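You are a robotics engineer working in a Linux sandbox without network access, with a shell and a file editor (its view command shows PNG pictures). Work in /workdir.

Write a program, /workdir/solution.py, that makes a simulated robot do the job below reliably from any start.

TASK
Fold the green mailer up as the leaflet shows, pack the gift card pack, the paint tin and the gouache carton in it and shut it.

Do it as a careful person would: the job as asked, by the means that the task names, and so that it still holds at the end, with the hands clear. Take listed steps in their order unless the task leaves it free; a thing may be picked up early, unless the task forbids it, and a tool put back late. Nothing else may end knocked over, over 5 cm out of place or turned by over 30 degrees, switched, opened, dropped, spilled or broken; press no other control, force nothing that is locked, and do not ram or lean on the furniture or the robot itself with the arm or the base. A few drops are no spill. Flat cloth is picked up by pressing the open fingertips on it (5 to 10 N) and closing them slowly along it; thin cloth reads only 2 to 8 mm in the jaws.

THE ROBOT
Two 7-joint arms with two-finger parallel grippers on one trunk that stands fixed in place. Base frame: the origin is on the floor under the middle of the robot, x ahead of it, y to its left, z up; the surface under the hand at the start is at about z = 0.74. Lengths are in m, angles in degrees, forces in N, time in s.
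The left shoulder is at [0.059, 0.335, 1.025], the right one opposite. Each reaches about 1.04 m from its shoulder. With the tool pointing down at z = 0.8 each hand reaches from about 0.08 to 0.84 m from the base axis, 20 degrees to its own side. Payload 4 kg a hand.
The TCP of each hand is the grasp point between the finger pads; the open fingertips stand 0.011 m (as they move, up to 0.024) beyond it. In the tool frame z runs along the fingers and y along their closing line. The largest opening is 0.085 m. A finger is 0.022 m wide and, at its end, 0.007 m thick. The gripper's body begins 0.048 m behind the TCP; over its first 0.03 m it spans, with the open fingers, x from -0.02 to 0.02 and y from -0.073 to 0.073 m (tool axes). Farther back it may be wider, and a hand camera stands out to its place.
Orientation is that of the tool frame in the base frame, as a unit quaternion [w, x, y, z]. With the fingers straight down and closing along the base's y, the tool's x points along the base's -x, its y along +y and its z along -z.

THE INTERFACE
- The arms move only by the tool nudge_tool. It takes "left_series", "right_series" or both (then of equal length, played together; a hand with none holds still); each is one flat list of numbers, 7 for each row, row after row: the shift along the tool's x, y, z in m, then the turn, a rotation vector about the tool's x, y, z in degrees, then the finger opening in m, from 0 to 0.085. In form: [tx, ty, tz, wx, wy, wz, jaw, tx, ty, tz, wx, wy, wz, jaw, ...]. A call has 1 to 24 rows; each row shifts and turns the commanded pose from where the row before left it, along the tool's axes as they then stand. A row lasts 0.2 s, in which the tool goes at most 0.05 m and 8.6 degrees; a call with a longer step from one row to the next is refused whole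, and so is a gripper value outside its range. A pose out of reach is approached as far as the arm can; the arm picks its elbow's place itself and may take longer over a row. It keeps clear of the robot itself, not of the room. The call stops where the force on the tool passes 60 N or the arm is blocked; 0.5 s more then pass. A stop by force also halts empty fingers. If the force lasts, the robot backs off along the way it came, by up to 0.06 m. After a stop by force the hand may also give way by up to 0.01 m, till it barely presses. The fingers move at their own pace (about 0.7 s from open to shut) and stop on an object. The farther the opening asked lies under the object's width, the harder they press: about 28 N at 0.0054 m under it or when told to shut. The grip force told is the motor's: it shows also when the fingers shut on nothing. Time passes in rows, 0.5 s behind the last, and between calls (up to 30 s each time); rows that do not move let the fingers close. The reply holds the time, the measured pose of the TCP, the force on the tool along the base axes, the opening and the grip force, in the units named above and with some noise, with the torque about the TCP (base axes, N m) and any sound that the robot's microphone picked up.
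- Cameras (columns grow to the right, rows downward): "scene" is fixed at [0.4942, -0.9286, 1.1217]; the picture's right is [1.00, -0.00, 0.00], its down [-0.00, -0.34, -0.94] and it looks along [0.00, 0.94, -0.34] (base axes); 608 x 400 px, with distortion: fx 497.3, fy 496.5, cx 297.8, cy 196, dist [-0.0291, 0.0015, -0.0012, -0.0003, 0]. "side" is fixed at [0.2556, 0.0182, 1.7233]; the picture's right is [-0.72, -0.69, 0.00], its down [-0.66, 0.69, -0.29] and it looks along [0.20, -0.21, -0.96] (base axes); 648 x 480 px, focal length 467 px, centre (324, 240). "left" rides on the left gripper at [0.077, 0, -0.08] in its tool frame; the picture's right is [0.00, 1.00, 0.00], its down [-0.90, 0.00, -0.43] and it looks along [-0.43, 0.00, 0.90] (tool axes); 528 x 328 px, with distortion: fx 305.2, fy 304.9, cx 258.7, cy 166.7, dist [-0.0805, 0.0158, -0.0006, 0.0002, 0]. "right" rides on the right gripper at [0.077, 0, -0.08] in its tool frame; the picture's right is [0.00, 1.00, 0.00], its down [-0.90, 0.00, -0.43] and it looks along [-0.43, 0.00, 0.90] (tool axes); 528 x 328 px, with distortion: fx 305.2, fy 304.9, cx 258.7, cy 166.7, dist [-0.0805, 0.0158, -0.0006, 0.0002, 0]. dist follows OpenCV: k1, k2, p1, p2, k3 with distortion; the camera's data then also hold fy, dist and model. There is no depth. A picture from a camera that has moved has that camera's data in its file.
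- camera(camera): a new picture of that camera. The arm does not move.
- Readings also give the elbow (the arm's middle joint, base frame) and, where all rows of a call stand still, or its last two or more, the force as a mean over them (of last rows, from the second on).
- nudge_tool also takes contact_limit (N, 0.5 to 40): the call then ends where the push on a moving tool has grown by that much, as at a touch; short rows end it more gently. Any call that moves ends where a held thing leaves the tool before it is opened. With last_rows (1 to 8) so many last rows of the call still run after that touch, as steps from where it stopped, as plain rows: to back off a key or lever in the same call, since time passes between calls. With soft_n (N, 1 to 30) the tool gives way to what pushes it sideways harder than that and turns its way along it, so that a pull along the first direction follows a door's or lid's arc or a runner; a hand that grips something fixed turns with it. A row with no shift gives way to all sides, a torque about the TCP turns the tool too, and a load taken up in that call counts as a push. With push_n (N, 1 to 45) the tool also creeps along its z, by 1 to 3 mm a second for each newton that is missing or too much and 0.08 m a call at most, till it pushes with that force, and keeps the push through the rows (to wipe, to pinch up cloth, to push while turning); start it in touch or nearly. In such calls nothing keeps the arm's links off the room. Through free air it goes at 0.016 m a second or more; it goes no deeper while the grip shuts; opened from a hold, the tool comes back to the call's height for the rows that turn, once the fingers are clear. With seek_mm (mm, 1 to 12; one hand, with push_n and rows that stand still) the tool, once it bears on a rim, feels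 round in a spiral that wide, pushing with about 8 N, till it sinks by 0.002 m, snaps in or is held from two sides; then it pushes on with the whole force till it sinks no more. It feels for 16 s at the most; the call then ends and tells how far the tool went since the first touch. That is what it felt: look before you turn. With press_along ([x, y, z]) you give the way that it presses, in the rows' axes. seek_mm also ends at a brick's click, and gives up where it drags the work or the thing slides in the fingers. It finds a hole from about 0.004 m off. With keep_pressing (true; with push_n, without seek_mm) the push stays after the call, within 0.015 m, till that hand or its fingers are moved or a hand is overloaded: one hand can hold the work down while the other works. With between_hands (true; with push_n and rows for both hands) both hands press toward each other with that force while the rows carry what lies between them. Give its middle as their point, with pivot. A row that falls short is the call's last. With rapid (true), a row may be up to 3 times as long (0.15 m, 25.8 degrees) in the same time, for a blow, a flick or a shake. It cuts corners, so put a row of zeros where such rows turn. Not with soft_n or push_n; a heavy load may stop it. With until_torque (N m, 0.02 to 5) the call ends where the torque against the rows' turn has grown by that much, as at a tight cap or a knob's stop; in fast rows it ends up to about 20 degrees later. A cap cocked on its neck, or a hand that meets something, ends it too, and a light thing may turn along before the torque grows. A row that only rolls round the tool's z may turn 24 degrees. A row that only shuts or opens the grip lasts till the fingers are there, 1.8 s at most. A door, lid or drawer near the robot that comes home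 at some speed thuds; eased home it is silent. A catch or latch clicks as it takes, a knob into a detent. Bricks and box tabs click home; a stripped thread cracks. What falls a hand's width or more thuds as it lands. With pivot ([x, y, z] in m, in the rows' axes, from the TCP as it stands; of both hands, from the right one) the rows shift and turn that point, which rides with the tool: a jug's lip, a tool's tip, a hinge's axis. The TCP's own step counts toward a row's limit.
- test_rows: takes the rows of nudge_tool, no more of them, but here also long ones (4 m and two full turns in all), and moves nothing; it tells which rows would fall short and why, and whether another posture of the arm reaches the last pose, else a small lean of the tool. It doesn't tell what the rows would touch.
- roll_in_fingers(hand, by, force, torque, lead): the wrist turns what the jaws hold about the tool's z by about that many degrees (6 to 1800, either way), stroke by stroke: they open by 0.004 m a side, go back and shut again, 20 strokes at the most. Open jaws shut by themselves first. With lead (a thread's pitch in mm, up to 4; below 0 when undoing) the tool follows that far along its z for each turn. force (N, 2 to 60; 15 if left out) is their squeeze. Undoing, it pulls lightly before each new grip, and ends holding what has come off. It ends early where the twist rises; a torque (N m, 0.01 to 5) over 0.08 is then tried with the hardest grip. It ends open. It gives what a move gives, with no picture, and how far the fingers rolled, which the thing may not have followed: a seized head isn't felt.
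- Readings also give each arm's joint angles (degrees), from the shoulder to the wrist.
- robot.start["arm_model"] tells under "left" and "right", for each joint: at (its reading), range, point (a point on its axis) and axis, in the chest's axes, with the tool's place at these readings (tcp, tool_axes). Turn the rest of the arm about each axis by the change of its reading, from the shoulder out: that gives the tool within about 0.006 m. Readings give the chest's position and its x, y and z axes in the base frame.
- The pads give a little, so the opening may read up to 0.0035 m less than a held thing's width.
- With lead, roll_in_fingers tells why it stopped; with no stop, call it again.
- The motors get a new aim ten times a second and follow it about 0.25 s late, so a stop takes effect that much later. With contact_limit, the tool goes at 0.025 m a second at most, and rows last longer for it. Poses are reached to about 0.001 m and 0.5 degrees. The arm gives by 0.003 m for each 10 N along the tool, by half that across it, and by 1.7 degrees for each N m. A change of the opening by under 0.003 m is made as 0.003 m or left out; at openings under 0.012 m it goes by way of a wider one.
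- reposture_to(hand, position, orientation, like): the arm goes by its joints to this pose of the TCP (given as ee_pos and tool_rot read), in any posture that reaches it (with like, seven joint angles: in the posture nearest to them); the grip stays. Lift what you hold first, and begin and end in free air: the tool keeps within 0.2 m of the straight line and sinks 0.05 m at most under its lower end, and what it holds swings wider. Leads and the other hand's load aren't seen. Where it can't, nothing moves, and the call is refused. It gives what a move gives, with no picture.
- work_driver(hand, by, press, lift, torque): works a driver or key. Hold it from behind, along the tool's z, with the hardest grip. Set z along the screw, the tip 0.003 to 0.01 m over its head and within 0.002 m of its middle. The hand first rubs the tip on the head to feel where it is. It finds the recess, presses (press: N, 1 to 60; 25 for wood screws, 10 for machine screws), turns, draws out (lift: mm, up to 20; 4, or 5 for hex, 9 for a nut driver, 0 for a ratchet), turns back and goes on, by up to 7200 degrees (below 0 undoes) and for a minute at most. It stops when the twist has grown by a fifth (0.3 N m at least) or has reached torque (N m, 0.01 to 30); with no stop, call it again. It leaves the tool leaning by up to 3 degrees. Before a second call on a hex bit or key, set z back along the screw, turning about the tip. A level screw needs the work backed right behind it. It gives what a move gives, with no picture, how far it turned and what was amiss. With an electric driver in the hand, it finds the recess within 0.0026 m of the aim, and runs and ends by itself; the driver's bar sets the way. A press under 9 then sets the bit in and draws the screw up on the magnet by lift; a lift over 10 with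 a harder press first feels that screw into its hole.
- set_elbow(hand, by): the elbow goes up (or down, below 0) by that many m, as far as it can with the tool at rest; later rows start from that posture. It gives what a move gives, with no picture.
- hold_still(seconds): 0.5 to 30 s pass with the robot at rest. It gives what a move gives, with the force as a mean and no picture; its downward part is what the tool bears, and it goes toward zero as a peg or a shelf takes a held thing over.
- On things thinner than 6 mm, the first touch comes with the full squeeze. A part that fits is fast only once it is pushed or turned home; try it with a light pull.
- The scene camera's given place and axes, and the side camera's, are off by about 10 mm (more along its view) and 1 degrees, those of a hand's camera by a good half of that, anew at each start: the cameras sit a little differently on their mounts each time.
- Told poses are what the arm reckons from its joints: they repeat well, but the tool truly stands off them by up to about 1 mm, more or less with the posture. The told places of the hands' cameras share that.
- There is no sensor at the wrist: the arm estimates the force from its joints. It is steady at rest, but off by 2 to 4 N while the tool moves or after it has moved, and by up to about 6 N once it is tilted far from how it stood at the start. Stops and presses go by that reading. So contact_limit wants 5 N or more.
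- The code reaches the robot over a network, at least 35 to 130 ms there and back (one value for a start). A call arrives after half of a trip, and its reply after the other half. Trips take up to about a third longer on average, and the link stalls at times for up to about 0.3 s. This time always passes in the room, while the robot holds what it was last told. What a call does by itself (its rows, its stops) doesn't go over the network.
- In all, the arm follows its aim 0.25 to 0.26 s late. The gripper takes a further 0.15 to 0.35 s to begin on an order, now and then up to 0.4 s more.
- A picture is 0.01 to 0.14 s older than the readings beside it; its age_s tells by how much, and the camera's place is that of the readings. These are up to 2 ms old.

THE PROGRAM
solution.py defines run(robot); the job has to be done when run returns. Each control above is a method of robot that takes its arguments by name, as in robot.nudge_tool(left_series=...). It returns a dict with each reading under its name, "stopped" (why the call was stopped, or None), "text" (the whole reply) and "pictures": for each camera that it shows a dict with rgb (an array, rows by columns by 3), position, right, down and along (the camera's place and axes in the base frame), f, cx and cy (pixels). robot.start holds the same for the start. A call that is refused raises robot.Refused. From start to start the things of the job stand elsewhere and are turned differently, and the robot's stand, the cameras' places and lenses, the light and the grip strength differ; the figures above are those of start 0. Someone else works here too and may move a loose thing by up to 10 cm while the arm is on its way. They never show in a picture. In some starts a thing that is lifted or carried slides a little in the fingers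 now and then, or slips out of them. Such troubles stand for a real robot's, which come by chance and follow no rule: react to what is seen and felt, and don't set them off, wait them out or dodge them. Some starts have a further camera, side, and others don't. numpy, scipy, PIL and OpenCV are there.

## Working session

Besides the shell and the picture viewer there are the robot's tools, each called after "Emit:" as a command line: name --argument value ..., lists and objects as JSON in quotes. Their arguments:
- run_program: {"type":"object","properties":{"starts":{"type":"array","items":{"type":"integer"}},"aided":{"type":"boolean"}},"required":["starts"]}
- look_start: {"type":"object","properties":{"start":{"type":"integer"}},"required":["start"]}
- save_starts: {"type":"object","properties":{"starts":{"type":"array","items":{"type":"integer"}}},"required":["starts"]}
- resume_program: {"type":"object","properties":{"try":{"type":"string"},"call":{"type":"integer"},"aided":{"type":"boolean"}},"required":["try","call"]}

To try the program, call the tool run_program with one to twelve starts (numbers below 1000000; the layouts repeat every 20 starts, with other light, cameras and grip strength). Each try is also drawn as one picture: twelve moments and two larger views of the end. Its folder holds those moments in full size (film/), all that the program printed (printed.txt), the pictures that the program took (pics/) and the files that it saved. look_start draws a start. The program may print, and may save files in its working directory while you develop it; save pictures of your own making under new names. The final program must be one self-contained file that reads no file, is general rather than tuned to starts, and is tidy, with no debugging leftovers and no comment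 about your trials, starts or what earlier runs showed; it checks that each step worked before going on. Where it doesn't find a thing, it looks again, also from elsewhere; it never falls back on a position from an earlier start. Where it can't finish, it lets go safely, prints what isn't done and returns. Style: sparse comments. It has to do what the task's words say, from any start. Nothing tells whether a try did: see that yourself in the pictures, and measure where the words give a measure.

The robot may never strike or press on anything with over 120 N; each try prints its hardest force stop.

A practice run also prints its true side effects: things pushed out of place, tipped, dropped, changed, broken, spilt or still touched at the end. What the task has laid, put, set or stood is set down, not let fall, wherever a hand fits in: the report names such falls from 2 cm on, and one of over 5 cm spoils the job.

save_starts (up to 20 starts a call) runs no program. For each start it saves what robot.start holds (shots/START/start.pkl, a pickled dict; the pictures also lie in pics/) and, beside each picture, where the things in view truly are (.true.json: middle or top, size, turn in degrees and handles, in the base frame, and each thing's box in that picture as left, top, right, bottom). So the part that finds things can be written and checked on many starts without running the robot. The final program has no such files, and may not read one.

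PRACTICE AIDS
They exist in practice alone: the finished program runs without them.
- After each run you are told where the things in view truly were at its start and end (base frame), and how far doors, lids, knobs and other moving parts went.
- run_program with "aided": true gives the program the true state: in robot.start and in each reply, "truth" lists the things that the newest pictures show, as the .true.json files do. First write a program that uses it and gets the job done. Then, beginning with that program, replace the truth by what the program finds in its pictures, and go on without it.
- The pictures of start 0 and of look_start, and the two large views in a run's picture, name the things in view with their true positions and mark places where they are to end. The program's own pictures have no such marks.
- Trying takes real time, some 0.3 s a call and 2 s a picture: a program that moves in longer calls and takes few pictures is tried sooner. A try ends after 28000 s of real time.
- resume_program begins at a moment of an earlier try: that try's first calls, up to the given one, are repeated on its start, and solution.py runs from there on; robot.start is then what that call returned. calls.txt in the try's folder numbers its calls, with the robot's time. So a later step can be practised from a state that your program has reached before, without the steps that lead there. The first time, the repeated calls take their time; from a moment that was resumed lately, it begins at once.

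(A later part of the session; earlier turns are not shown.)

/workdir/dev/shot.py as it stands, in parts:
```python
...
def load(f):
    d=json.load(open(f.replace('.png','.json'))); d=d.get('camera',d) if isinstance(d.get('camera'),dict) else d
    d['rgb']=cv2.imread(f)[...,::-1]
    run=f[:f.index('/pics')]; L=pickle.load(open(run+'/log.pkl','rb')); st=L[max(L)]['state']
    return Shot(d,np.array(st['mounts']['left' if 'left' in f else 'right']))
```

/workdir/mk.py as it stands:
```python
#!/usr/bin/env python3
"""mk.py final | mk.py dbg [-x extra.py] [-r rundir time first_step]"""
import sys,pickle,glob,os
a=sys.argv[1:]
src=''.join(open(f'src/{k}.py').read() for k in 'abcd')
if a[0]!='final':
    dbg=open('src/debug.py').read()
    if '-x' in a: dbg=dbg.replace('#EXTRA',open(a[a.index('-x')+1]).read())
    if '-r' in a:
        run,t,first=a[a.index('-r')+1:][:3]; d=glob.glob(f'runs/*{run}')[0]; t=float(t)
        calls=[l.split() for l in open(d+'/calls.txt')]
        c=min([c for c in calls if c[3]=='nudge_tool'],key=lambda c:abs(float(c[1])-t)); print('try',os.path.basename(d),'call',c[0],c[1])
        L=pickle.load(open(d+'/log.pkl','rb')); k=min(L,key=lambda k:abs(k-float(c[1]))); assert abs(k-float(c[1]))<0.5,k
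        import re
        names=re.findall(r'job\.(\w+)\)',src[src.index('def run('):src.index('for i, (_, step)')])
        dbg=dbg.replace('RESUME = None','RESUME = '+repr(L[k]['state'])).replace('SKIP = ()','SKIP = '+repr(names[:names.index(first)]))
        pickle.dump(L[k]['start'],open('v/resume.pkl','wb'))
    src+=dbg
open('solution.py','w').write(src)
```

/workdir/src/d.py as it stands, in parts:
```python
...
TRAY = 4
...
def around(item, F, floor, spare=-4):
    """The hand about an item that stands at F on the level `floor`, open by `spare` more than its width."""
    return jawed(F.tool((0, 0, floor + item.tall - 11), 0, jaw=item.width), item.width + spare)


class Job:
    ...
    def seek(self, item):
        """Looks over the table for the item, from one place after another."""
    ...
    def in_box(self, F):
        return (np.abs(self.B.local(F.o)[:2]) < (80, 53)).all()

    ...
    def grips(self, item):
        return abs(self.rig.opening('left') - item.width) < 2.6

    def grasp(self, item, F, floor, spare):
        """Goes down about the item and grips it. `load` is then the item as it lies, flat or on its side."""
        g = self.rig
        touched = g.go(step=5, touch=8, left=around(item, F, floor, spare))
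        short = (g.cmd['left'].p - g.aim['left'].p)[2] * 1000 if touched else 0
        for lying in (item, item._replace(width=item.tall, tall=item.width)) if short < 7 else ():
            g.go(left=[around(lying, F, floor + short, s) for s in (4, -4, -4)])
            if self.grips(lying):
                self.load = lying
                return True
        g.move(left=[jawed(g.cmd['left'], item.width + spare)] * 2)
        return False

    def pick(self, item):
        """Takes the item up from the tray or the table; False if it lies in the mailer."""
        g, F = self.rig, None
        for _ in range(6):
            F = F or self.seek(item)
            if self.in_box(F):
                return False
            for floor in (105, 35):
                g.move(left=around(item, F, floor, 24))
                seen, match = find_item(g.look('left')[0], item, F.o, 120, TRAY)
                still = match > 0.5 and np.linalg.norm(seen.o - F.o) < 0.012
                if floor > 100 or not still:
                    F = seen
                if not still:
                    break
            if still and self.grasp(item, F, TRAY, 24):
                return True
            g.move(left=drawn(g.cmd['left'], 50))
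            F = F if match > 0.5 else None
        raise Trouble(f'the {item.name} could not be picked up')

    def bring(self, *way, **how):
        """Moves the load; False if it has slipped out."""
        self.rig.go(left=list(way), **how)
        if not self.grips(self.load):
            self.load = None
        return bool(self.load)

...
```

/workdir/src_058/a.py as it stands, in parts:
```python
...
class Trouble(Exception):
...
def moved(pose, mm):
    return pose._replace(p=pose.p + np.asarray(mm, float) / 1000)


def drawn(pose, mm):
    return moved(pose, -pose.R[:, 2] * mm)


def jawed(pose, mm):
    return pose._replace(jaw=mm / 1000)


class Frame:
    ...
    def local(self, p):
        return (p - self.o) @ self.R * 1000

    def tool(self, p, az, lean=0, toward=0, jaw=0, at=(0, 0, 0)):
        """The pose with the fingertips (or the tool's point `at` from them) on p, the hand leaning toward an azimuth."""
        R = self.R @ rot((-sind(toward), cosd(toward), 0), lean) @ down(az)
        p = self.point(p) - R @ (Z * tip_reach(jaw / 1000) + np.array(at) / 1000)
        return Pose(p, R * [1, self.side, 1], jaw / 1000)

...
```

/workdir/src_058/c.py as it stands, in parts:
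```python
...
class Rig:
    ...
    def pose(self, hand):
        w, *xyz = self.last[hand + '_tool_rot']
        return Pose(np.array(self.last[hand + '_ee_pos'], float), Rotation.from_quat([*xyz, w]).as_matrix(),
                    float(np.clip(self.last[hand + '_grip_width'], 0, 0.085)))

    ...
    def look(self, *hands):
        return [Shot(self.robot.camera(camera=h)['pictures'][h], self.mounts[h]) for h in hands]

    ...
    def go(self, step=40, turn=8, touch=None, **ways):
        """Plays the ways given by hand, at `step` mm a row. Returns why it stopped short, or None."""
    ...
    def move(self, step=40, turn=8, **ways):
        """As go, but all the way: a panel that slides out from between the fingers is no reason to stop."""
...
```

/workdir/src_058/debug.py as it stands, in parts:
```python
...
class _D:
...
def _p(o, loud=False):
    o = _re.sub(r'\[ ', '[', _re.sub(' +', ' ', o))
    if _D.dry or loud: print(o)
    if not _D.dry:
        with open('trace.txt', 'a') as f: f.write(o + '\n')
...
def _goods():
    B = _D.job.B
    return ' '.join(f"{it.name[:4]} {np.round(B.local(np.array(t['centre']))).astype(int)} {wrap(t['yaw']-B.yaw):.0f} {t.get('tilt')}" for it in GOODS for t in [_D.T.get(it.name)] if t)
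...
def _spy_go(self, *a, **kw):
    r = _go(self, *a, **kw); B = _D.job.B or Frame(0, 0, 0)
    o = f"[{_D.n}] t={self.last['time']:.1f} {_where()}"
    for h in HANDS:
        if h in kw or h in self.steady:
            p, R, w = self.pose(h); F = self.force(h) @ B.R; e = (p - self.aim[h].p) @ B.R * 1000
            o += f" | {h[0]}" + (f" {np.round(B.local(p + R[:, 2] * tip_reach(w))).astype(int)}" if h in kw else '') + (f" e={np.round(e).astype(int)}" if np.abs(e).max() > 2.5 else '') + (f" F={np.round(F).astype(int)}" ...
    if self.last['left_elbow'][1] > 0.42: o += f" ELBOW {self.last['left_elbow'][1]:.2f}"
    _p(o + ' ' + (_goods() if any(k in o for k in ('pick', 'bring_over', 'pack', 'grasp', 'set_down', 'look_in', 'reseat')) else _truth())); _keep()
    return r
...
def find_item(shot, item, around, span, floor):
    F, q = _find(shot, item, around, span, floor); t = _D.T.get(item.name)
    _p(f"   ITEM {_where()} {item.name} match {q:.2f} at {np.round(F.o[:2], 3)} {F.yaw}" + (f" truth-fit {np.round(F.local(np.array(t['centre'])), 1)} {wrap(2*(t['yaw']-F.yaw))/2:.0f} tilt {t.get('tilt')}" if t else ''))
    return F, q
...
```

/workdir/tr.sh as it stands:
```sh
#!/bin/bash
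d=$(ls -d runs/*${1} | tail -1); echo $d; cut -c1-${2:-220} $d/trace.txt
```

```bash
cd /workdir && ./tr.sh _start29 170 | grep -v -E "pick:|close_lid|seek" | awk '/SHOVED/{f=1} f' | cut -c1-170
```

```text
SHOVED
[62] t=480.2 bring_over:994 | l [-391 98 82] w=25.5 gift [79 68 11] -70 0 pain [88 74 27] -71 0 goua [-391 98 83] 16 0
[63] t=483.6 bring_over:994 | l [-190 -55 52] w=25.5 gift [79 68 11] -70 0 pain [88 74 27] -71 0 goua [-190 -55 53] -90 0
 FIT bring_over:996 share 0.00 shift [0. 0.] 0.0 truth-fit [61. 61.] 20.0
[65] t=487.1 bring_over:1003 | l [-392 99 82] w=25.5 gift [79 68 11] -70 0 pain [88 74 27] -71 0 goua [-392 99 83] 16 0
[66] t=488.6 bring_home:918 | r [151 -45 175] w=85.0 | box 61,61,20 llw=97 l=-29 rlw=98 tf=49
 FIT bring_home:919 share 0.00 shift [7.4 -15.5] 6.4 truth-fit [61.8 70. ] 13.6
[68] t=489.6 sight_box:909 | r [151 -45 175] w=85.0 | box 61,61,20 llw=97 l=-29 rlw=98 tf=49
 FIT sight:562 share 0.04 shift [-11.6 6.6] -2.0 truth-fit [70.6 56.9] 22.0
 FIT sight:564 share 0.07 shift [-7.2 -6.2] 3.3 truth-fit [46.2 -2.2] 60.7
[70] t=491.5 sight_box:909 | r [190 -91 240] w=85.0 | box 61,61,20 llw=97 l=-29 rlw=98 tf=49
 FIT sight:562 share 0.11 shift [2.2 22.5] -30.9 truth-fit [30.6 63.3] 50.9
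 FIT sight:564 share 0.07 shift [-12.5 -1.5] -0.9 truth-fit [51.9 -0.8] 68.9
[72] t=493.3 sight_box:909 | r [139 -120 300] w=85.0 | box 61,61,20 llw=97 l=-29 rlw=98 tf=49
 FIT sight:562 share 0.00 shift [3. -10.7] 6.8 truth-fit [66.1 64.3] 13.2
 FIT sight:564 share 0.73 shift [5.2 -3. ] 3.0 truth-fit [-0.9 -2. ] 1.0
[74] t=496.0 sight_box:909 | r [151 -45 175] w=85.0 | box -1,-2,1 llw=97 l=-29 rlw=98 tf=49
 FIT sight:562 share 0.84 shift [-1.4 -0.5] 0.8 truth-fit [0.5 -1.5] 0.2
[76] t=498.1 pinch_front:816 | r [62 -54 111] w=29.6 | box 0,-1,0 llw=97 l=-29 rlw=98 tf=49
[77] t=499.8 pinch_front:817 | r [63 -54 37] w=29.6 | box 0,-1,0 l=-29 rlw=98
[78] t=501.4 pinch_front:818 | r [63 -53 38] w=2.9 | box 1,0,0 l=-29 rlw=97
[79] t=503.1 carry:661 | r [-37 -109 38] w=2.9 | box -76,-37,-20 l=-30 rlw=97
[80] t=504.6 let_go:655 | r [63 -53 37] w=24.1 | box 1,2,0 l=-30 rlw=97
[81] t=505.8 let_go:656 | r [62 -53 107] w=24.1 | box 1,2,0 llw=97 l=-30 rlw=97 tf=49
[82] t=507.4 bring_home:918 | r [150 -45 175] w=85.0 | box 1,2,0 llw=97 l=-30 rlw=97 tf=49
 FIT bring_home:919 share 0.82 shift [-0.1 2.7] -0.2 truth-fit [1.1 -0.7] 0.2
[84] t=508.3 bring_over:994 | l [-391 99 82] w=25.5 gift [20 2 11] -91 0 pain [29 4 27] -90 0 goua [-391 99 83] 16 0
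[85] t=511.6 bring_over:994 | l [-190 -55 53] w=25.5 gift [20 2 11] -91 0 pain [29 4 27] -90 0 goua [-190 -55 53] -90 1
 FIT bring_over:996 share 0.81 shift [-0.2 2.7] -0.1 truth-fit [1.2 -0.7] 0.1
[87] t=514.0 bring_over:997 | l [-32 2 88] w=25.5 gift [20 2 11] -91 0 pain [29 4 27] -90 0 goua [-33 2 85] -90 1
 FIT bring_over:999 share 0.72 shift [-1.4 3.5] -0.3 truth-fit [2.4 -1.5] 0.3
[89] t=517.0 set_down:1010 | l [-32 1 28] w=25.5 gift [20 2 11] -91 0 pain [29 4 27] -90 0 goua [-32 1 25] -90 1
[90] t=518.9 set_down:1011 | l [-32 2 15] e=[0 0 7] w=25.5 gift [20 2 11] -91 0 pain [29 4 27] -90 0 goua [-33 2 13] -90 0
[91] t=520.3 set_down:1012 | l [-32 2 16] w=33.1 gift [19 2 11] -90 0 pain [29 4 27] -90 0 goua [-34 2 12] -90 0
[92] t=521.2 look_in:1020 | l [-32 3 77] w=33.1 gift [19 2 11] -90 0 pain [29 4 27] -90 0 goua [-34 2 12] -90 0
[93] t=522.4 look_in:1022 | l [-32 -30 109] w=33.1 gift [19 2 11] -90 0 pain [29 4 27] -90 0 goua [-34 2 12] -90 0
 ITEM look_in:1023 gouache carton match 0.79 at [0.428 -0.176] -178 truth-fit [6. -0.7 12. ] -2 tilt 0
[95] t=524.1 pack:1049 | l [-190 -55 109] w=33.1 gift [19 2 11] -90 0 pain [29 4 27] -90 0 goua [-34 2 12] -90 0
[96] t=525.4 | l [-300 -54 129] w=33.1 | box 0,2,0 l=-30 rlw=97 tf=49
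[97] t=526.8 pinch_front:816 | r [62 -54 110] w=30.4 | box 0,2,0 llw=97 l=-30 rlw=97 tf=49
[98] t=528.5 pinch_front:817 | r [63 -52 36] w=30.4 | box 0,2,0 l=-30 rlw=97
[99] t=530.1 pinch_front:818 | r [63 -52 37] w=2.9 | box 0,2,0 l=-30 rlw=97
[100] t=531.8 carry:661 | r [-20 -121 37] w=2.9 | box -61,-48,-20 l=-30 rlw=97
[101] t=533.1 let_go:655 | r [62 -52 36] w=24.1 | box -2,2,0 l=-30 rlw=97
[102] t=534.1 let_go:656 | r [62 -53 106] w=24.1 | box -2,2,0 llw=97 l=-30 rlw=97 tf=49
[103] t=535.6 | r [149 -45 174] w=84.7 | box -2,2,0 llw=97 l=-30 rlw=97 tf=49
SHOVED
[104] t=537.5 bring_home:918 | r [150 -44 175] w=84.7 | box -61,-48,-20 llw=97 l=-30 rlw=97 tf=49
 FIT bring_home:919 share 0.11 shift [-61.2 -8.8] 7.6 truth-fit [-5. -38.8] -27.6
[106] t=538.5 sight_box:909 | r [150 -44 175] w=84.7 | box -61,-48,-20 llw=97 rlw=97 tf=49
 FIT sight:562 share 0.12 shift [-61.9 -9.3] 7.4 truth-fit [-4.1 -38.5] -27.4
 FIT sight:564 share 0.88 shift [4.2 1.6] 3.6 truth-fit [-0.2 -1.8] 0.4
[108] t=540.6 sight_box:909 | r [150 -44 175] w=84.7 | box -0,-2,0 l=-30 rlw=97 tf=49
 FIT sight:562 share 0.82 shift [-1.8 -0.5] 0.5 truth-fit [1.5 -1.3] -0.1
[110] t=542.3 pinch_front:816 | r [61 -54 108] w=30.4 | box 2,-1,-0 llw=97 l=-30 rlw=97 tf=49
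[111] t=544.1 pinch_front:817 | r [62 -52 36] w=30.4 | box 2,-1,-0 l=-30 rlw=97
[112] t=545.6 pinch_front:818 | r [62 -52 36] w=2.9 | box 2,2,-0 l=-30 rlw=97
[113] t=547.5 carry:661 | r [119 37 36] w=2.9 | box 45,67,20 l=-30 rlw=97
[114] t=548.9 let_go:655 | r [63 -52 37] w=24.1 | box 3,2,0 l=-30 rlw=97
[115] t=549.8 let_go:656 | r [62 -53 108] w=24.1 | box 3,2,0 llw=97 l=-30 rlw=97 tf=49
[116] t=551.3 bring_home:918 | r [150 -45 176] w=85.0 | box 3,2,0 l=-30 rlw=97 tf=49
 FIT bring_home:919 share 0.83 shift [1.5 2.8] 0.1 truth-fit [1.5 -0.8] -0.1
[118] t=552.4 sight_box:909 | r [150 -45 175] w=85.0 | box 3,2,0 l=-30 rlw=97 tf=49
 FIT sight:562 share 0.83 shift [1.3 2.9] 0.1 truth-fit [1.7 -0.9] -0.1
[121] t=559.3 brace:1074 | l [-84 -10 95] w=29.9 | box 2,-1,-0 llw=97 l=-30 rlw=97 tf=49
 FIT brace:1075 share 0.84 shift [0.2 -0.1] 0.0 truth-fit [1.5 -0.8] -0.1
[123] t=562.5 brace:1076 | l [-85 -10 49] w=9.6 | box -0,-2,-0 llw=97 l=-30 rlw=97
[124] t=566.4 brace:1078 | l [-94 -10 66] w=19.7 | box -0,-2,-0 llw=97 l=-30 rlw=97
[125] t=568.0 brace:1079 | l [-93 -10 58] e=[0 0 6] F=[-3 -1 11] w=20.9 | box -0,-2,-0 llw=97 l=-30 rlw=97
 NOTE 134 ['stopped in row 1 (right hand): the held thing left the tool; the commanded pose is now the measured one']
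 PROUD -1.2
[143] t=597.7 lid_angle:1120 | l e=[1 1 6] F=[-2 1 12] w=21.2 | r [150 -45 175] w=85.0 | box 1,-1,-0 llw=97 l=91 tf=88
 FIT sight:562 share 0.90 shift [0.2 -0.1] 0.3 truth-fit [0.5 -0.8] -0.4
 ANGLE lid_angle:1122 120
[146] t=598.9 unbrace:1089 | l [-93 -9 81] w=19.7 | box 0,-1,-0 llw=97 l=91 rlw=97 tf=88
[147] t=599.8 unbrace:1090 | l [-149 -10 137] w=19.7 | box 0,-1,-0 llw=97 l=91 rlw=97 tf=88
[148] t=600.8 lid_angle:1120 | r [150 -44 174] w=85.0 | box 0,-1,-0 llw=97 l=91 rlw=97 tf=88
 FIT sight:562 share 0.88 shift [-0.5 -0.2] 0.1 truth-fit [1. -0.6] -0.5
 ANGLE lid_angle:1122 120
END | box 1,-1,-0 llw=97 l=91 rlw=97 tf=88 gift [21 -1 11] -90 0 pain [30 0 27] -90 0 goua [-33 0 12] -90 0
```

```bash
cd /workdir && cat dev/jumps.py; python3 dev/jumps.py '05[2-4]*' | grep -v '^$' | head -40; grep -E "ITEM|pick" runs/053_start9/trace.txt | cut -c1-200 | head -30
```

```text
import sys,pickle,glob,numpy as np
for d in sorted(glob.glob(f'runs/{sys.argv[1]}')):
    try: L=pickle.load(open(d+'/log.pkl','rb'))
    except Exception: continue
    prev={}; out=[]
    for t in sorted(L):
        st=L[t]['start']; T={x['name']:x for x in st['truth']}
        for k in ('paint tin','gift card pack','gouache carton'):
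            if k not in T: continue
            c=np.array(T[k]['centre']); hand=np.array(st['left_ee_pos']); held=st['left_grip_force']>5 and np.linalg.norm(hand-c)<0.06
            rel=np.linalg.norm(hand-c)
            if k in prev:
                c0,h0,rel0=prev[k]
                if not held and not h0 and np.linalg.norm(c-c0)>0.008: out.append(f"  t={t} {k} jump {np.round((c-c0)*1000)} at {np.round(c*1000)}")
                if held and h0 and 0.0025<abs(rel-rel0) and rel<0.022: out.append(f"  t={t} {k} slid {1000*(rel-rel0):.1f} tilt {T[k].get('tilt')}")
            prev[k]=c,held,rel
    print(d); print('\n'.join(out))
runs/052_start11
runs/052_start14
runs/052_start3
  t=403.5 paint tin slid 2.9 tilt 2
runs/052_start9
  t=462.4 gift card pack jump [-47.   7.   0.] at [390. 168. 752.]
runs/053_start9
  t=467.6 gift card pack jump [-50.   7.   0.] at [387. 168. 752.]
runs/054_start20
runs/054_start21
runs/054_start22
runs/054_start24
runs/054_start25
runs/054_start26
runs/054_start27
  t=505.4 gift card pack jump [ 1. 34.  0.] at [ 418. -179.  768.]
  t=505.4 gouache carton jump [  3. -28.  -9.] at [ 424. -240.  776.]
runs/054_start28
 ITEM seek:872 paint tin match 0.82 at [0.351 0.139] -74 truth-fit [-1.1 -0.2 12. ] 1 tilt 0
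[6] t=430.8 pick:886 | l [-348 -69 117] w=74.4 pain [-350 -70 12] 17 0 gift [-371 17 12] 12 0 goua [-391 98 13] 16 0
 ITEM pick:888 paint tin match 0.89 at [0.349 0.14 ] -74 truth-fit [0.8 0.8 12. ] 1 tilt 0
[8] t=432.2 pick:886 | l [-350 -71 46] w=74.4 pain [-350 -70 12] 17 0 gift [-371 17 12] 12 0 goua [-391 98 13] 16 0
 ITEM pick:888 paint tin match 0.87 at [0.349 0.14 ] -74 truth-fit [0.8 0.8 12. ] 1 tilt 0
[10] t=433.4 pick:892 | l [-350 -71 39] w=74.4 pain [-350 -70 12] 17 0 gift [-371 17 12] 12 0 goua [-391 98 13] 16 0
[11] t=435.1 pick:893 | l [-350 -71 15] w=74.4 pain [-350 -70 12] 17 0 gift [-371 17 12] 12 0 goua [-391 98 13] 16 0
[12] t=437.4 pick:894 | l [-350 -70 9] w=50.0 pain [-350 -70 12] 16 0 gift [-371 17 12] 12 0 goua [-391 98 13] 16 0
 ITEM pack:946 paint tin match 0.95 at [0.426 -0.212] -178 truth-fit [3. -0.6 11. ] -1 tilt 0
 ITEM seek:872 gift card pack match 0.92 at [0.438 0.162] -78 truth-fit [0.4 -0.6 12. ] 0 tilt 0
[28] t=465.4 pick:886 | l [-371 17 117] w=78.4 pain [1 3 11] -89 0 gift [-371 17 12] 12 0 goua [-391 98 13] 16 0
 ITEM pick:888 gift card pack match 0.92 at [0.436 0.163] -78 truth-fit [2.2 0.6 12. ] 0 tilt 0
[30] t=467.6 pick:886 | l [-373 16 48] w=78.4 pain [1 3 11] -89 0 gift [-378 -33 12] 12 0 goua [-391 98 13] 16 0
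 ITEM pick:888 gift card pack match 0.75 at [0.385 0.17 ] -78 truth-fit [2.9 1.4 12. ] 0 tilt 0
[32] t=469.8 pick:898 | l [-373 15 97] w=78.4 pain [1 3 11] -89 0 gift [-378 -33 12] 12 0 goua [-391 98 13] 16 0
[33] t=470.8 pick:886 | l [-380 -35 117] w=78.4 pain [1 3 11] -89 0 gift [-378 -33 12] 12 0 goua [-391 98 13] 16 0
 ITEM pick:888 gift card pack match 0.94 at [0.386 0.169] -78 truth-fit [1.1 0.3 12. ] 0 tilt 0
[35] t=472.4 pick:886 | l [-379 -34 46] w=78.4 pain [1 3 11] -89 0 gift [-378 -33 12] 12 0 goua [-391 98 13] 16 0
 ITEM pick:888 gift card pack match 0.92 at [0.385 0.17 ] -78 truth-fit [2.9 1.4 12. ] 0 tilt 0
[37] t=474.4 pick:892 | l [-382 -35 39] w=78.4 pain [1 3 11] -89 0 gift [-378 -33 12] 12 0 goua [-391 98 13] 16 0
[38] t=476.7 pick:893 | l [-380 -35 16] w=78.4 pain [1 3 11] -89 0 gift [-378 -33 12] 12 0 goua [-391 98 13] 16 0
[39] t=478.5 pick:894 | l [-380 -35 9] w=54.0 pain [1 3 11] -89 0 gift [-378 -34 12] 12 0 goua [-391 98 13] 16 0
 ITEM pack:946 gift card pack match 0.87 at [0.418 -0.212] -92 truth-fit [2.4 1.6 28. ] 2 tilt 0
 ITEM seek:872 gouache carton match 0.78 at [0.517 0.181] -76 truth-fit [0.2 1. 13. ] 2 tilt 0
[55] t=500.6 pick:886 | l [-390 97 113] w=50.4 pain [1 4 11] -90 0 gift [4 0 28] 0 0 goua [-391 98 13] 16 0
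 ITEM pick:888 gouache carton match 0.84 at [0.517 0.181] -74 truth-fit [0.3 1. 13. ] 0 tilt 0
[57] t=501.9 pick:886 | l [-390 97 43] w=50.4 pain [1 4 11] -90 0 gift [4 0 28] 0 0 goua [-391 98 13] 16 0
 ITEM pick:888 gouache carton match 0.80 at [0.517 0.181] -74 truth-fit [0.3 1. 13. ] 0 tilt 0
[59] t=503.2 pick:892 | l [-390 97 36] w=50.4 pain [1 4 11] -90 0 gift [4 0 28] 0 0 goua [-391 98 13] 16 0
[60] t=504.8 pick:893 | l [-390 97 12] w=50.4 pain [1 4 11] -90 0 gift [4 0 28] 0 0 goua [-391 98 13] 16 0
```

```bash
cd /workdir && python3 - <<'E'
s=open('src/d.py').read()
old=s[s.index("    def pick(self, item)"):s.index("    def bring(self")]
new='''    def approach(self, item, F):
        """Hovers over the item in two stages. Returns where it is seen, or None, and whether the hand is over it."""
        for floor in (105, 35):
            self.rig.move(left=around(item, F, floor, 24))
            seen, match = find_item(self.rig.look('left')[0], item, F.o, 120, TRAY)
            if match < 0.5:
                return None, False
            if np.linalg.norm(seen.o - F.o) > 0.012:
                return seen, False
            F = seen if floor > 100 else F
        return F, True

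    def drag(self, item, F, mm):
        """Slides the item sideways under the fingertips, to make room for the fingers beside it."""
        g = self.rig
        g.move(left=[F.tool((0, 0, item.tall + z), 0) for z in (60, 60, 60, 15)])
        g.go(step=3, touch=7, left=F.tool((0, 0, item.tall - 4), 0))
        g.move(step=5, left=moved(g.cmd['left'], F.R @ (0, mm, -1)))
        g.move(left=drawn(g.cmd['left'], 60))

    def pick(self, item):
        """Takes the item up from the tray or the table; False if it lies in the mailer."""
        g, F, shifts = self.rig, None, [0, 20, -40, 50]
        for _ in range(12):
            F = F or self.seek(item)
            if self.in_box(F):
                return False
            F, over_it = self.approach(item, F)
            if over_it and self.grasp(item, F, TRAY, 24):
                return True
            g.move(left=drawn(g.cmd['left'], 50))
            shift = over_it and shifts and shifts.pop(0)
            if shift:
                self.drag(item, F, shift)
        raise Trouble(f'the {item.name} could not be picked up')

'''
s=s.replace(old,new); open('src/d.py','w').write(s)
s=open('src/debug.py').read().replace("('pick', 'bring_over'","('approach', 'drag', 'pick', 'bring_over'"); open('src/debug.py','w').write(s)
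E
cat > dev/x4.py <<'E'
_pa=Job.pack_all
def _pack_all(self):
    it=GOODS[0]; g=self.rig; F,_=self.approach(it,self.seek(it)); self.drag(it,F,36 if F.local(np.array(_D.T['paint tin']['centre']))[1]>0 else -36); _p('SHOVED '+_goods()); _pa(self)
Job.pack_all=_pack_all
Job.shut=lambda self:None
GOODS=GOODS[:2]
E
./mk.py dbg -x dev/x4.py -r 055_start29 391.4 pack_all
```

```text
try 055_start29 call 193 391.4
```

Emit:
resume_program --try "055_start29" --call 193 --aided true

```text
start 29: the program ran to its end; ended at 519 s after 82 calls; force stops 0; side effects: none; picture: runs/064_start29/film.png
truly, at the start (base frame, m): green mailer middle [0.4, -0.213, 0.741], turned -118.0 degrees; gift card pack middle [0.437, 0.161, 0.752], turned -78.0 degrees; green mailer inside top [0.404, -0.215, 0.743], turned -118.0 degrees; paint tin middle [0.35, 0.14, 0.752], turned -73.0 degrees; gouache carton middle [0.518, 0.181, 0.753], turned -74.0 degrees; goods tray middle [0.433, 0.16, 0.745], turned -76.0 degrees; green mailer back wall middle [0.476, -0.254, 0.741], turned to -0.0 degrees (shut 90.0, open 0.0); green mailer left back ear middle [0.526, -0.157, 0.741], turned to 0.0 degrees (shut 90.0, open 0.0); green mailer lid middle [0.55, -0.293, 0.741], turned to -0.0 degrees (shut 90.0, open 0.0); green mailer left lid wing middle [0.597, -0.205, 0.741], turned to 0.0 degrees (shut 90.0, open 0.0); green mailer left outer wall middle [0.457, -0.108, 0.741], turned to -0.0 degrees (shut 90.0, open 0.0); green mailer right back ear middle [0.424, -0.349, 0.741], turned to 0.0 degrees (shut 90.0, open 0.0); green mailer right lid wing middle [0.503, -0.382, 0.741], turned to 0.0 degrees (shut 90.0, open 0.0); green mailer left inner wall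 middle [0.489, -0.047, 0.741], turned to 0.0 degrees (shut 90.0, open 0.0); green mailer left wall top middle [0.473, -0.077, 0.741], turned to 0.0 degrees (shut 90.0, open 0.0); green mailer tuck flap middle [0.621, -0.331, 0.741], turned to -0.0 degrees (shut 90.0, open 0.0)
truly, at the end (base frame, m): green mailer middle [0.42, -0.209, 0.741], turned -90.0 degrees; gift card pack middle [0.464, 0.169, 0.752], turned -73.0 degrees; green mailer inside top [0.424, -0.209, 0.743], turned -90.0 degrees; paint tin middle [0.414, 0.153, 0.752], turned -73.0 degrees; gouache carton middle [0.518, 0.181, 0.753], turned -74.0 degrees; green mailer left lid wing middle [0.479, -0.135, 0.862], turned to 96.9 degrees (shut 90.0, open 0.0); green mailer left wall top middle [0.42, -0.124, 0.804], turned to 90.6 degrees (shut 90.0, open 0.0); green mailer left outer wall middle [0.42, -0.121, 0.773], turned to 89.6 degrees (shut 90.0, open 0.0); green mailer right lid wing middle [0.48, -0.283, 0.862], turned to 97.5 degrees (shut 90.0, open 0.0); green mailer left inner wall middle [0.42, -0.128, 0.773], turned to 88.7 degrees (shut 90.0, open 0.0); green mailer left back ear middle [0.45, -0.124, 0.772], turned to 89.5 degrees (shut 90.0, open 0.0); green mailer right wall top middle [0.42, -0.295, 0.805], turned to 89.5 degrees (shut 90.0, open 0.0); green mailer tuck flap middle [0.515, -0.209, 0.922], turned to 49.0 degrees (shut 90.0, open 0.0); green mailer lid middle [0.499, -0.209, 0.85], turned to -29.2 degrees (shut 90.0, open 0.0); green mailer right outer wall middle [0.42, -0.298, 0.773], turned to 89.6 degrees (shut 90.0, open 0.0); green mailer right inner wall middle [0.42, -0.291, 0.774], turned to 89.8 degrees (shut 90.0, open 0.0)
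truly, parts that move: green mailer back wall turns from 90 (shut) to 0 (open) degrees: -0 at the start, -0 to 90.3 on the way, 90.3 at the end; green mailer left back ear turns from 90 (shut) to 0 (open) degrees: 0 at the start, 0 to 89.5 on the way, 89.5 at the end; green mailer lid turns from 90 (shut) to 0 (open) degrees: -0 at the start, -29.2 to -0 on the way, -29.2 at the end; green mailer left lid wing turns from 90 (shut) to 0 (open) degrees: 0 at the start, 0 to 96.9 on the way, 96.9 at the end; green mailer left outer wall turns from 90 (shut) to 0 (open) degrees: -0 at the start, -0 to 89.6 on the way, 89.6 at the end; green mailer right back ear turns from 90 (shut) to 0 (open) degrees: 0 at the start, 0 to 0 on the way, 0 at the end; green mailer right lid wing turns from 90 (shut) to 0 (open) degrees: 0 at the start, 0 to 97.5 on the way, 97.5 at the end; green mailer left inner wall turns from 90 (shut) to 0 (open) degrees: 0 at the start, 0 to 88.7 on the way, 88.7 at the end
Stopped, as the gift card pack could not be packed. Not done: pack the goods; shut the lid
END | box -1,0,0 llw=97 l=-29 rlw=98 tf=49 gift [-379 44 12] 17 0 pain [-363 -6 12] 17 0
```

```bash
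cd /workdir && ./tr.sh _start29 170 | grep -E "ITEM|drag|grasp|SHOVED|set_down" | cut -c1-170
```

```text
 ITEM seek:934 gift card pack match 0.92 at [0.439 0.162] -78 truth-fit [0.1 -2.1 12. ] 0 tilt 0
 ITEM approach:965 gift card pack match 0.92 at [0.439 0.162] -80 truth-fit [0.1 -2.1 12. ] 2 tilt 0
 ITEM approach:965 gift card pack match 0.93 at [0.438 0.162] -80 truth-fit [0.4 -0.6 12. ] 2 tilt 0
[8] t=402.0 drag:976 | l [-372 18 30] w=0.0 gift [-371 17 12] 12 0 pain [-350 -70 12] 17 0
[9] t=403.9 drag:977 | l [-373 19 20] e=[-2 0 8] w=0.0 gift [-371 17 12] 12 0 pain [-350 -70 12] 17 0
[10] t=406.0 drag:978 | l [-367 -16 20] w=0.0 gift [-367 -9 12] 10 0 pain [-350 -70 12] 17 0
[11] t=406.9 drag:979 | l [-366 -17 78] w=0.0 gift [-366 -9 12] 10 0 pain [-350 -70 12] 17 0
SHOVED gift [-366 -9 12] 10 0 pain [-350 -70 12] 17 0
 ITEM seek:934 gift card pack match 0.92 at [0.412 0.156] -80 truth-fit [-0.7 -0.9 12. ] 0 tilt 0
 ITEM approach:965 gift card pack match 0.91 at [0.412 0.157] -80 truth-fit [0.8 -1.2 12. ] 0 tilt 0
 ITEM approach:965 gift card pack match 0.91 at [0.411 0.157] -80 truth-fit [1.1 0.3 12. ] 0 tilt 0
[21] t=418.0 grasp:951 | l [-366 -7 21] e=[1 1 5] w=78.0 gift [-366 -9 12] 10 0 pain [-350 -70 12] 17 0
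[22] t=420.1 grasp:954 | l [-367 -6 20] e=[0 1 7] w=49.9 gift [-368 -4 12] 15 0 pain [-351 -65 12] 16 0
[23] t=421.8 grasp:954 | l [-367 -8 53] w=11.9 gift [-368 -4 12] 15 0 pain [-351 -65 12] 16 0
[24] t=423.6 grasp:958 | l [-367 -8 64] w=78.9 gift [-368 -4 12] 15 0 pain [-351 -65 12] 16 0
 ITEM approach:965 gift card pack match 0.92 at [0.417 0.158] -76 truth-fit [0.4 -0.6 12. ] 1 tilt 0
 ITEM approach:965 gift card pack match 0.92 at [0.417 0.158] -76 truth-fit [0.4 -0.6 12. ] 1 tilt 0
[30] t=430.0 grasp:951 | l [-368 -4 20] e=[1 0 4] w=78.9 gift [-368 -4 12] 15 0 pain [-351 -65 12] 16 0
[31] t=431.6 grasp:954 | l [-367 -5 20] e=[2 -1 7] F=[2 -3 16] w=52.8 gift [-370 1 12] 16 0 pain [-354 -49 12] 16 0
 ITEM look_in:1038 gift card pack match 0.13 at [0.38 -0.292] -176 truth-fit [-72.4 -448. 12. ] -78 tilt 0
 ITEM seek:934 gift card pack match 0.92 at [0.422 0.16 ] -74 truth-fit [-0.4 -1.4 12. ] 0 tilt 0
 ITEM approach:965 gift card pack match 0.92 at [0.421 0.158] -74 truth-fit [-1.4 0.4 12. ] 0 tilt 0
 ITEM approach:965 gift card pack match 0.93 at [0.421 0.16 ] -74 truth-fit [0. 0. 12.] 0 tilt 0
[44] t=450.8 grasp:951 | l [-369 1 21] e=[-1 0 5] w=78.3 gift [-370 1 12] 16 0 pain [-354 -49 12] 16 0
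[45] t=452.5 grasp:954 | l [-366 2 20] e=[2 1 6] F=[0 -1 12] w=52.8 gift [-373 17 12] 16 0 pain [-356 -32 12] 16 0
 ITEM look_in:1038 gift card pack match 0.12 at [0.387 -0.12 ] -22 truth-fit [-59.9 280.5 12. ] -52 tilt 0
 ITEM seek:934 gift card pack match 0.91 at [0.438 0.162] -74 truth-fit [-1.6 -0.1 12. ] 0 tilt 0
 ITEM approach:965 gift card pack match 0.92 at [0.438 0.162] -74 truth-fit [-1.6 -0.1 12. ] 0 tilt 0
 ITEM approach:965 gift card pack match 0.92 at [0.438 0.163] -74 truth-fit [-0.1 -0.5 12. ] 0 tilt 0
[58] t=473.2 grasp:951 | l [-372 19 21] e=[0 1 5] w=78.9 gift [-373 17 12] 16 0 pain [-356 -33 12] 16 0
[59] t=474.9 grasp:954 | l [-370 18 20] e=[2 1 7] F=[1 1 13] w=52.5 gift [-375 30 12] 17 0 pain [-358 -19 12] 17 0
 ITEM look_in:1038 gift card pack match 0.13 at [0.387 -0.12 ] -22 truth-fit [-48.6 287.2 12. ] -51 tilt 0
 ITEM seek:934 gift card pack match 0.93 at [0.451 0.164] -74 truth-fit [-0.8 -0.8 12. ] 1 tilt 0
 ITEM approach:965 gift card pack match 0.92 at [0.45 0.164] -74 truth-fit [-0.3 0.6 12. ] 1 tilt 0
 ITEM approach:965 gift card pack match 0.92 at [0.45 0.164] -74 truth-fit [-0.3 0.6 12. ] 1 tilt 0
[72] t=495.8 grasp:951 | l [-374 29 21] e=[1 0 5] w=78.3 gift [-375 30 12] 17 0 pain [-359 -20 12] 17 0
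[73] t=497.5 grasp:954 | l [-373 31 20] e=[1 1 6] F=[1 -1 13] w=52.5 gift [-379 45 12] 17 0 pain [-363 -5 12] 17 0
 ITEM look_in:1038 gift card pack match 0.13 at [0.387 -0.12 ] -22 truth-fit [-37.1 296.1 12. ] -51 tilt 0
```

```bash
cd /workdir && python3 - <<'E'
import json,glob
T={t['name']:t for p in glob.glob('shots/9/pics/*.true.json') for t in json.load(open(p))['things']}
print({k:(T[k].get('size'),T[k]['centre']) for k in ('goods tray','paint tin','gift card pack','gouache carton')})
s=open('src/d.py').read()
s=s.replace("0, jaw=item.width), item.width + spare)","0, jaw=item.width + max(spare, 0)), item.width + spare)")
old=s[s.index("        touched = g.go(step=5"):s.index("    def approach")]
new='''        g.go(step=5, touch=8, left=around(item, F, floor, spare))
        short = max(0, 1000 * (g.pose('left').p - g.aim['left'].p)[2])
        if short > 5:
            return False
        for lying in (item, item._replace(width=item.tall, tall=item.width)):
            g.go(left=[around(lying, F, floor + short, s) for s in (4, -4, -4)])
            if self.grips(lying):
                self.load = lying
                return True
        g.move(left=[jawed(g.cmd['left'], item.width + spare)] * 2)
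        return False

'''
s=s.replace(old,new); open('src/d.py','w').write(s)
E
sed -i 's/^GOODS=GOODS\[:2\]//' dev/x4.py; ./mk.py dbg -x dev/x4.py -r 055_start29 391.4 pack_all
```

```text
{'goods tray': ([0.16, 0.28, 0.011], [0.433, 0.16, 0.745]), 'paint tin': ([0.072, 0.05, 0.017], [0.35, 0.14, 0.752]), 'gift card pack': ([0.085, 0.054, 0.016], [0.437, 0.161, 0.752]), 'gouache carton': ([0.092, 0.026, 0.019], [0.518, 0.181, 0.753])}
try 055_start29 call 193 391.4
```

Emit:
resume_program --try "055_start29" --call 193 --aided true

```text
start 29: the program ran to its end; ended at 551 s after 121 calls; force stops 0; side effects: none; picture: runs/065_start29/film.png
truly, at the start (base frame, m): green mailer middle [0.4, -0.213, 0.741], turned -118.0 degrees; gift card pack middle [0.437, 0.161, 0.752], turned -78.0 degrees; green mailer inside top [0.404, -0.215, 0.743], turned -118.0 degrees; paint tin middle [0.35, 0.14, 0.752], turned -73.0 degrees; gouache carton middle [0.518, 0.181, 0.753], turned -74.0 degrees; goods tray middle [0.433, 0.16, 0.745], turned -76.0 degrees; green mailer back wall middle [0.476, -0.254, 0.741], turned to -0.0 degrees (shut 90.0, open 0.0); green mailer left back ear middle [0.526, -0.157, 0.741], turned to 0.0 degrees (shut 90.0, open 0.0); green mailer lid middle [0.55, -0.293, 0.741], turned to -0.0 degrees (shut 90.0, open 0.0); green mailer left lid wing middle [0.597, -0.205, 0.741], turned to 0.0 degrees (shut 90.0, open 0.0); green mailer left outer wall middle [0.457, -0.108, 0.741], turned to -0.0 degrees (shut 90.0, open 0.0); green mailer right back ear middle [0.424, -0.349, 0.741], turned to 0.0 degrees (shut 90.0, open 0.0); green mailer right lid wing middle [0.503, -0.382, 0.741], turned to 0.0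 degrees (shut 90.0, open 0.0); green mailer left inner wall middle [0.489, -0.047, 0.741], turned to 0.0 degrees (shut 90.0, open 0.0); green mailer left wall top middle [0.473, -0.077, 0.741], turned to 0.0 degrees (shut 90.0, open 0.0); green mailer tuck flap middle [0.621, -0.331, 0.741], turned to -0.0 degrees (shut 90.0, open 0.0)
truly, at the end (base frame, m): green mailer middle [0.42, -0.21, 0.741], turned -90.0 degrees; gift card pack middle [0.421, -0.231, 0.751], turned 180.0 degrees; green mailer inside top [0.424, -0.21, 0.743], turned -90.0 degrees; paint tin middle [0.422, -0.237, 0.767], turned 180.0 degrees; gouache carton middle [0.424, -0.176, 0.752], turned 180.0 degrees; green mailer left wall top middle [0.42, -0.125, 0.804], turned to 90.6 degrees (shut 90.0, open 0.0); green mailer right lid wing middle [0.479, -0.284, 0.862], turned to 97.5 degrees (shut 90.0, open 0.0); green mailer right wall top middle [0.42, -0.296, 0.805], turned to 89.5 degrees (shut 90.0, open 0.0); green mailer left outer wall middle [0.42, -0.122, 0.773], turned to 89.6 degrees (shut 90.0, open 0.0); green mailer left inner wall middle [0.42, -0.129, 0.773], turned to 88.8 degrees (shut 90.0, open 0.0); green mailer left lid wing middle [0.479, -0.136, 0.862], turned to 96.9 degrees (shut 90.0, open 0.0); green mailer left back ear middle [0.45, -0.125, 0.772], turned to 89.5 degrees (shut 90.0, open 0.0); green mailer right outer wall middle [0.42, -0.299, 0.773], turned to 89.6 degrees (shut 90.0, open 0.0); green mailer right inner wall middle [0.42, -0.292, 0.774], turned to 89.8 degrees (shut 90.0, open 0.0); green mailer tuck flap middle [0.515, -0.21, 0.922], turned to 49.0 degrees (shut 90.0, open 0.0); green mailer lid middle [0.499, -0.21, 0.85], turned to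 -29.3 degrees (shut 90.0, open 0.0)
truly, parts that move: green mailer back wall turns from 90 (shut) to 0 (open) degrees: -0 at the start, -0 to 90.3 on the way, 90.3 at the end; green mailer left back ear turns from 90 (shut) to 0 (open) degrees: 0 at the start, 0 to 89.5 on the way, 89.5 at the end; green mailer lid turns from 90 (shut) to 0 (open) degrees: -0 at the start, -29.3 to -0 on the way, -29.3 at the end; green mailer left lid wing turns from 90 (shut) to 0 (open) degrees: 0 at the start, 0 to 96.9 on the way, 96.9 at the end; green mailer left outer wall turns from 90 (shut) to 0 (open) degrees: -0 at the start, -0 to 89.6 on the way, 89.6 at the end; green mailer right back ear turns from 90 (shut) to 0 (open) degrees: 0 at the start, 0 to 0 on the way, 0 at the end; green mailer right lid wing turns from 90 (shut) to 0 (open) degrees: 0 at the start, 0 to 97.5 on the way, 97.5 at the end; green mailer left inner wall turns from 90 (shut) to 0 (open) degrees: 0 at the start, 0 to 88.8 on the way, 88.8 at the end
The mailer is folded, packed and shut.
END | box 0,0,0 llw=97 l=-29 rlw=98 tf=49 gift [21 1 11] -90 0 pain [27 2 27] -90 0 goua [-34 4 12] -90 0
```

```bash
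cd /workdir && ./tr.sh _start29 170 | grep -E "drag|grasp|SHOVED|set_down" | cut -c1-170
```

```text
[8] t=402.4 drag:978 | l [-373 19 31] w=0.0 gift [-371 17 12] 12 0 pain [-350 -70 12] 17 0 goua [-391 98 13] 16 0
[9] t=404.3 drag:979 | l [-373 19 20] e=[-2 0 8] w=0.0 gift [-371 17 12] 12 0 pain [-350 -70 12] 17 0 goua [-391 98 13] 16 0
[10] t=406.4 drag:980 | l [-366 -16 20] w=0.0 gift [-366 -10 12] 11 0 pain [-350 -70 12] 17 0 goua [-391 98 13] 16 0
[11] t=407.4 drag:981 | l [-366 -16 79] w=0.0 gift [-366 -10 12] 11 0 pain [-350 -70 12] 17 0 goua [-391 98 13] 16 0
SHOVED gift [-366 -10 12] 11 0 pain [-350 -70 12] 17 0 goua [-391 98 13] 16 0
[21] t=418.4 grasp:951 | l [-364 -9 21] e=[2 0 12] w=78.0 gift [-366 -10 12] 11 0 pain [-350 -70 12] 17 0 goua [-391 98 13] 16 0
[27] t=424.2 grasp:951 | l [-366 -10 21] e=[-1 0 12] w=78.0 gift [-366 -10 12] 11 0 pain [-350 -70 12] 17 0 goua [-391 98 13] 16 0
[29] t=426.8 drag:978 | l [-366 -10 31] w=0.0 gift [-366 -10 12] 11 0 pain [-350 -70 12] 17 0 goua [-391 98 13] 16 0
[30] t=428.6 drag:979 | l [-366 -10 20] e=[-1 0 8] w=0.0 gift [-366 -10 12] 11 0 pain [-350 -70 12] 17 0 goua [-391 98 13] 16 0
[31] t=430.2 drag:980 | l [-370 10 20] w=0.0 gift [-369 4 12] 11 0 pain [-350 -70 12] 17 0 goua [-391 98 13] 16 0
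[32] t=431.1 drag:981 | l [-370 9 79] w=0.0 gift [-369 4 12] 11 0 pain [-350 -70 12] 17 0 goua [-391 98 13] 16 0
[40] t=438.5 grasp:951 | l [-368 4 15] e=[0 0 6] w=78.3 gift [-369 4 12] 11 0 pain [-350 -70 12] 17 0 goua [-391 98 13] 16 0
[42] t=441.0 drag:978 | l [-368 4 30] w=0.0 gift [-369 4 12] 11 0 pain [-350 -70 12] 17 0 goua [-391 98 13] 16 0
[43] t=442.7 drag:979 | l [-368 4 20] e=[1 0 8] w=0.0 gift [-369 4 12] 11 0 pain [-350 -70 12] 17 0 goua [-391 98 13] 16 0
[44] t=445.1 drag:980 | l [-361 -35 20] w=0.0 gift [-364 -22 12] 10 0 pain [-350 -74 12] 12 0 goua [-391 98 13] 16 0
[45] t=446.0 drag:981 | l [-361 -36 79] w=0.0 gift [-365 -22 12] 10 0 pain [-350 -74 12] 12 0 goua [-391 98 13] 16 0
[53] t=452.9 grasp:951 | l [-364 -21 21] e=[0 1 11] w=78.3 gift [-365 -22 12] 10 0 pain [-350 -74 12] 12 0 goua [-391 98 13] 16 0
[55] t=455.5 drag:978 | l [-365 -22 30] w=0.0 gift [-365 -22 12] 10 0 pain [-350 -74 12] 12 0 goua [-391 98 13] 16 0
[56] t=457.2 drag:979 | l [-365 -23 20] e=[-1 -1 8] w=0.0 gift [-365 -22 12] 10 0 pain [-350 -74 12] 12 0 goua [-391 98 13] 16 0
[57] t=460.0 drag:980 | l [-373 27 20] w=0.0 gift [-370 10 12] 10 0 pain [-350 -74 12] 12 0 goua [-391 98 13] 16 0
[58] t=461.1 drag:981 | l [-373 27 80] w=0.0 gift [-370 10 12] 10 0 pain [-350 -74 12] 12 0 goua [-391 98 13] 16 0
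[66] t=468.1 grasp:951 | l [-369 10 9] w=78.0 gift [-370 10 12] 10 0 pain [-350 -74 12] 12 0 goua [-391 98 13] 16 0
[67] t=469.7 grasp:956 | l [-369 11 9] w=53.9 gift [-370 11 12] 10 0 pain [-350 -74 12] 12 0 goua [-391 98 13] 16 0
[73] t=479.3 set_down:1027 | l [20 0 27] w=53.9 gift [20 1 30] -90 0 pain [-350 -74 12] 12 0 goua [-391 98 13] 16 0
[74] t=481.4 set_down:1028 | l [21 1 8] e=[1 -1 3] w=53.9 gift [21 2 11] -90 0 pain [-350 -74 12] 12 0 goua [-391 98 13] 16 0
[75] t=483.4 set_down:1029 | l [21 1 10] e=[1 -1 3] w=61.2 gift [23 1 11] -90 0 pain [-350 -74 12] 12 0 goua [-391 98 13] 16 0
[87] t=498.5 grasp:951 | l [-348 -72 10] w=73.9 gift [23 1 11] -90 0 pain [-350 -74 12] 12 0 goua [-391 98 13] 16 0
[88] t=500.7 grasp:956 | l [-348 -72 11] w=49.9 gift [23 1 11] -90 0 pain [-350 -72 13] 12 0 goua [-391 98 13] 16 0
[94] t=509.6 set_down:1027 | l [29 0 44] w=49.9 gift [23 1 11] -90 0 pain [29 2 46] -90 0 goua [-391 98 13] 16 0
[95] t=511.5 set_down:1028 | l [29 1 25] e=[0 -1 3] w=49.9 gift [23 1 11] -90 0 pain [29 2 28] -90 0 goua [-391 98 13] 16 0
[96] t=513.4 set_down:1029 | l [29 1 27] e=[0 -1 3] w=57.1 gift [23 1 11] -90 0 pain [29 2 27] -90 0 goua [-391 98 13] 16 0
[108] t=529.6 grasp:951 | l [-388 101 13] w=50.5 gift [23 1 11] -90 0 pain [29 2 27] -90 0 goua [-391 98 13] 16 0
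[109] t=531.4 grasp:956 | l [-389 101 15] w=25.5 gift [23 1 11] -90 0 pain [29 2 27] -90 0 goua [-391 100 14] 16 0
[115] t=542.5 set_down:1027 | l [-32 1 31] w=25.5 gift [23 1 11] -90 0 pain [29 2 27] -90 0 goua [-32 3 29] -90 1
[116] t=544.4 set_down:1028 | l [-31 1 14] e=[1 -1 6] F=[-1 -1 6] w=25.5 gift [23 1 11] -90 0 pain [29 2 27] -90 0 goua [-32 4 13] -90 0
[117] t=546.2 set_down:1029 | l [-31 1 14] e=[1 -1 6] w=32.8 gift [22 1 11] -90 0 pain [28 2 27] -90 0 goua [-34 4 12] -90 0
```

```bash
cd /workdir && sed -i 's/self.grasp(item, F, TRAY, 24)/self.grasp(item, F, TRAY, 18)/; s/\[0, 20, -40, 50\]/[0, 28, -56, 56]/' src/d.py && python3 dev/dry2.py 3 2>&1 | tail -4 && ./mk.py dbg
```

```text
DRY 65 lock_side 769 g.move(step=3, **{h: [astride(z, width + 3)] * 2}) {'hands 19-13': 0.011}
DRY 117 swing_panel 826 g.move(**{hand: [moved(drawn(fork(0, 70), 100), Z * 25), dra {'right q6': 110.378}
238 calls 467 s
The mailer is folded, packed and shut.
```

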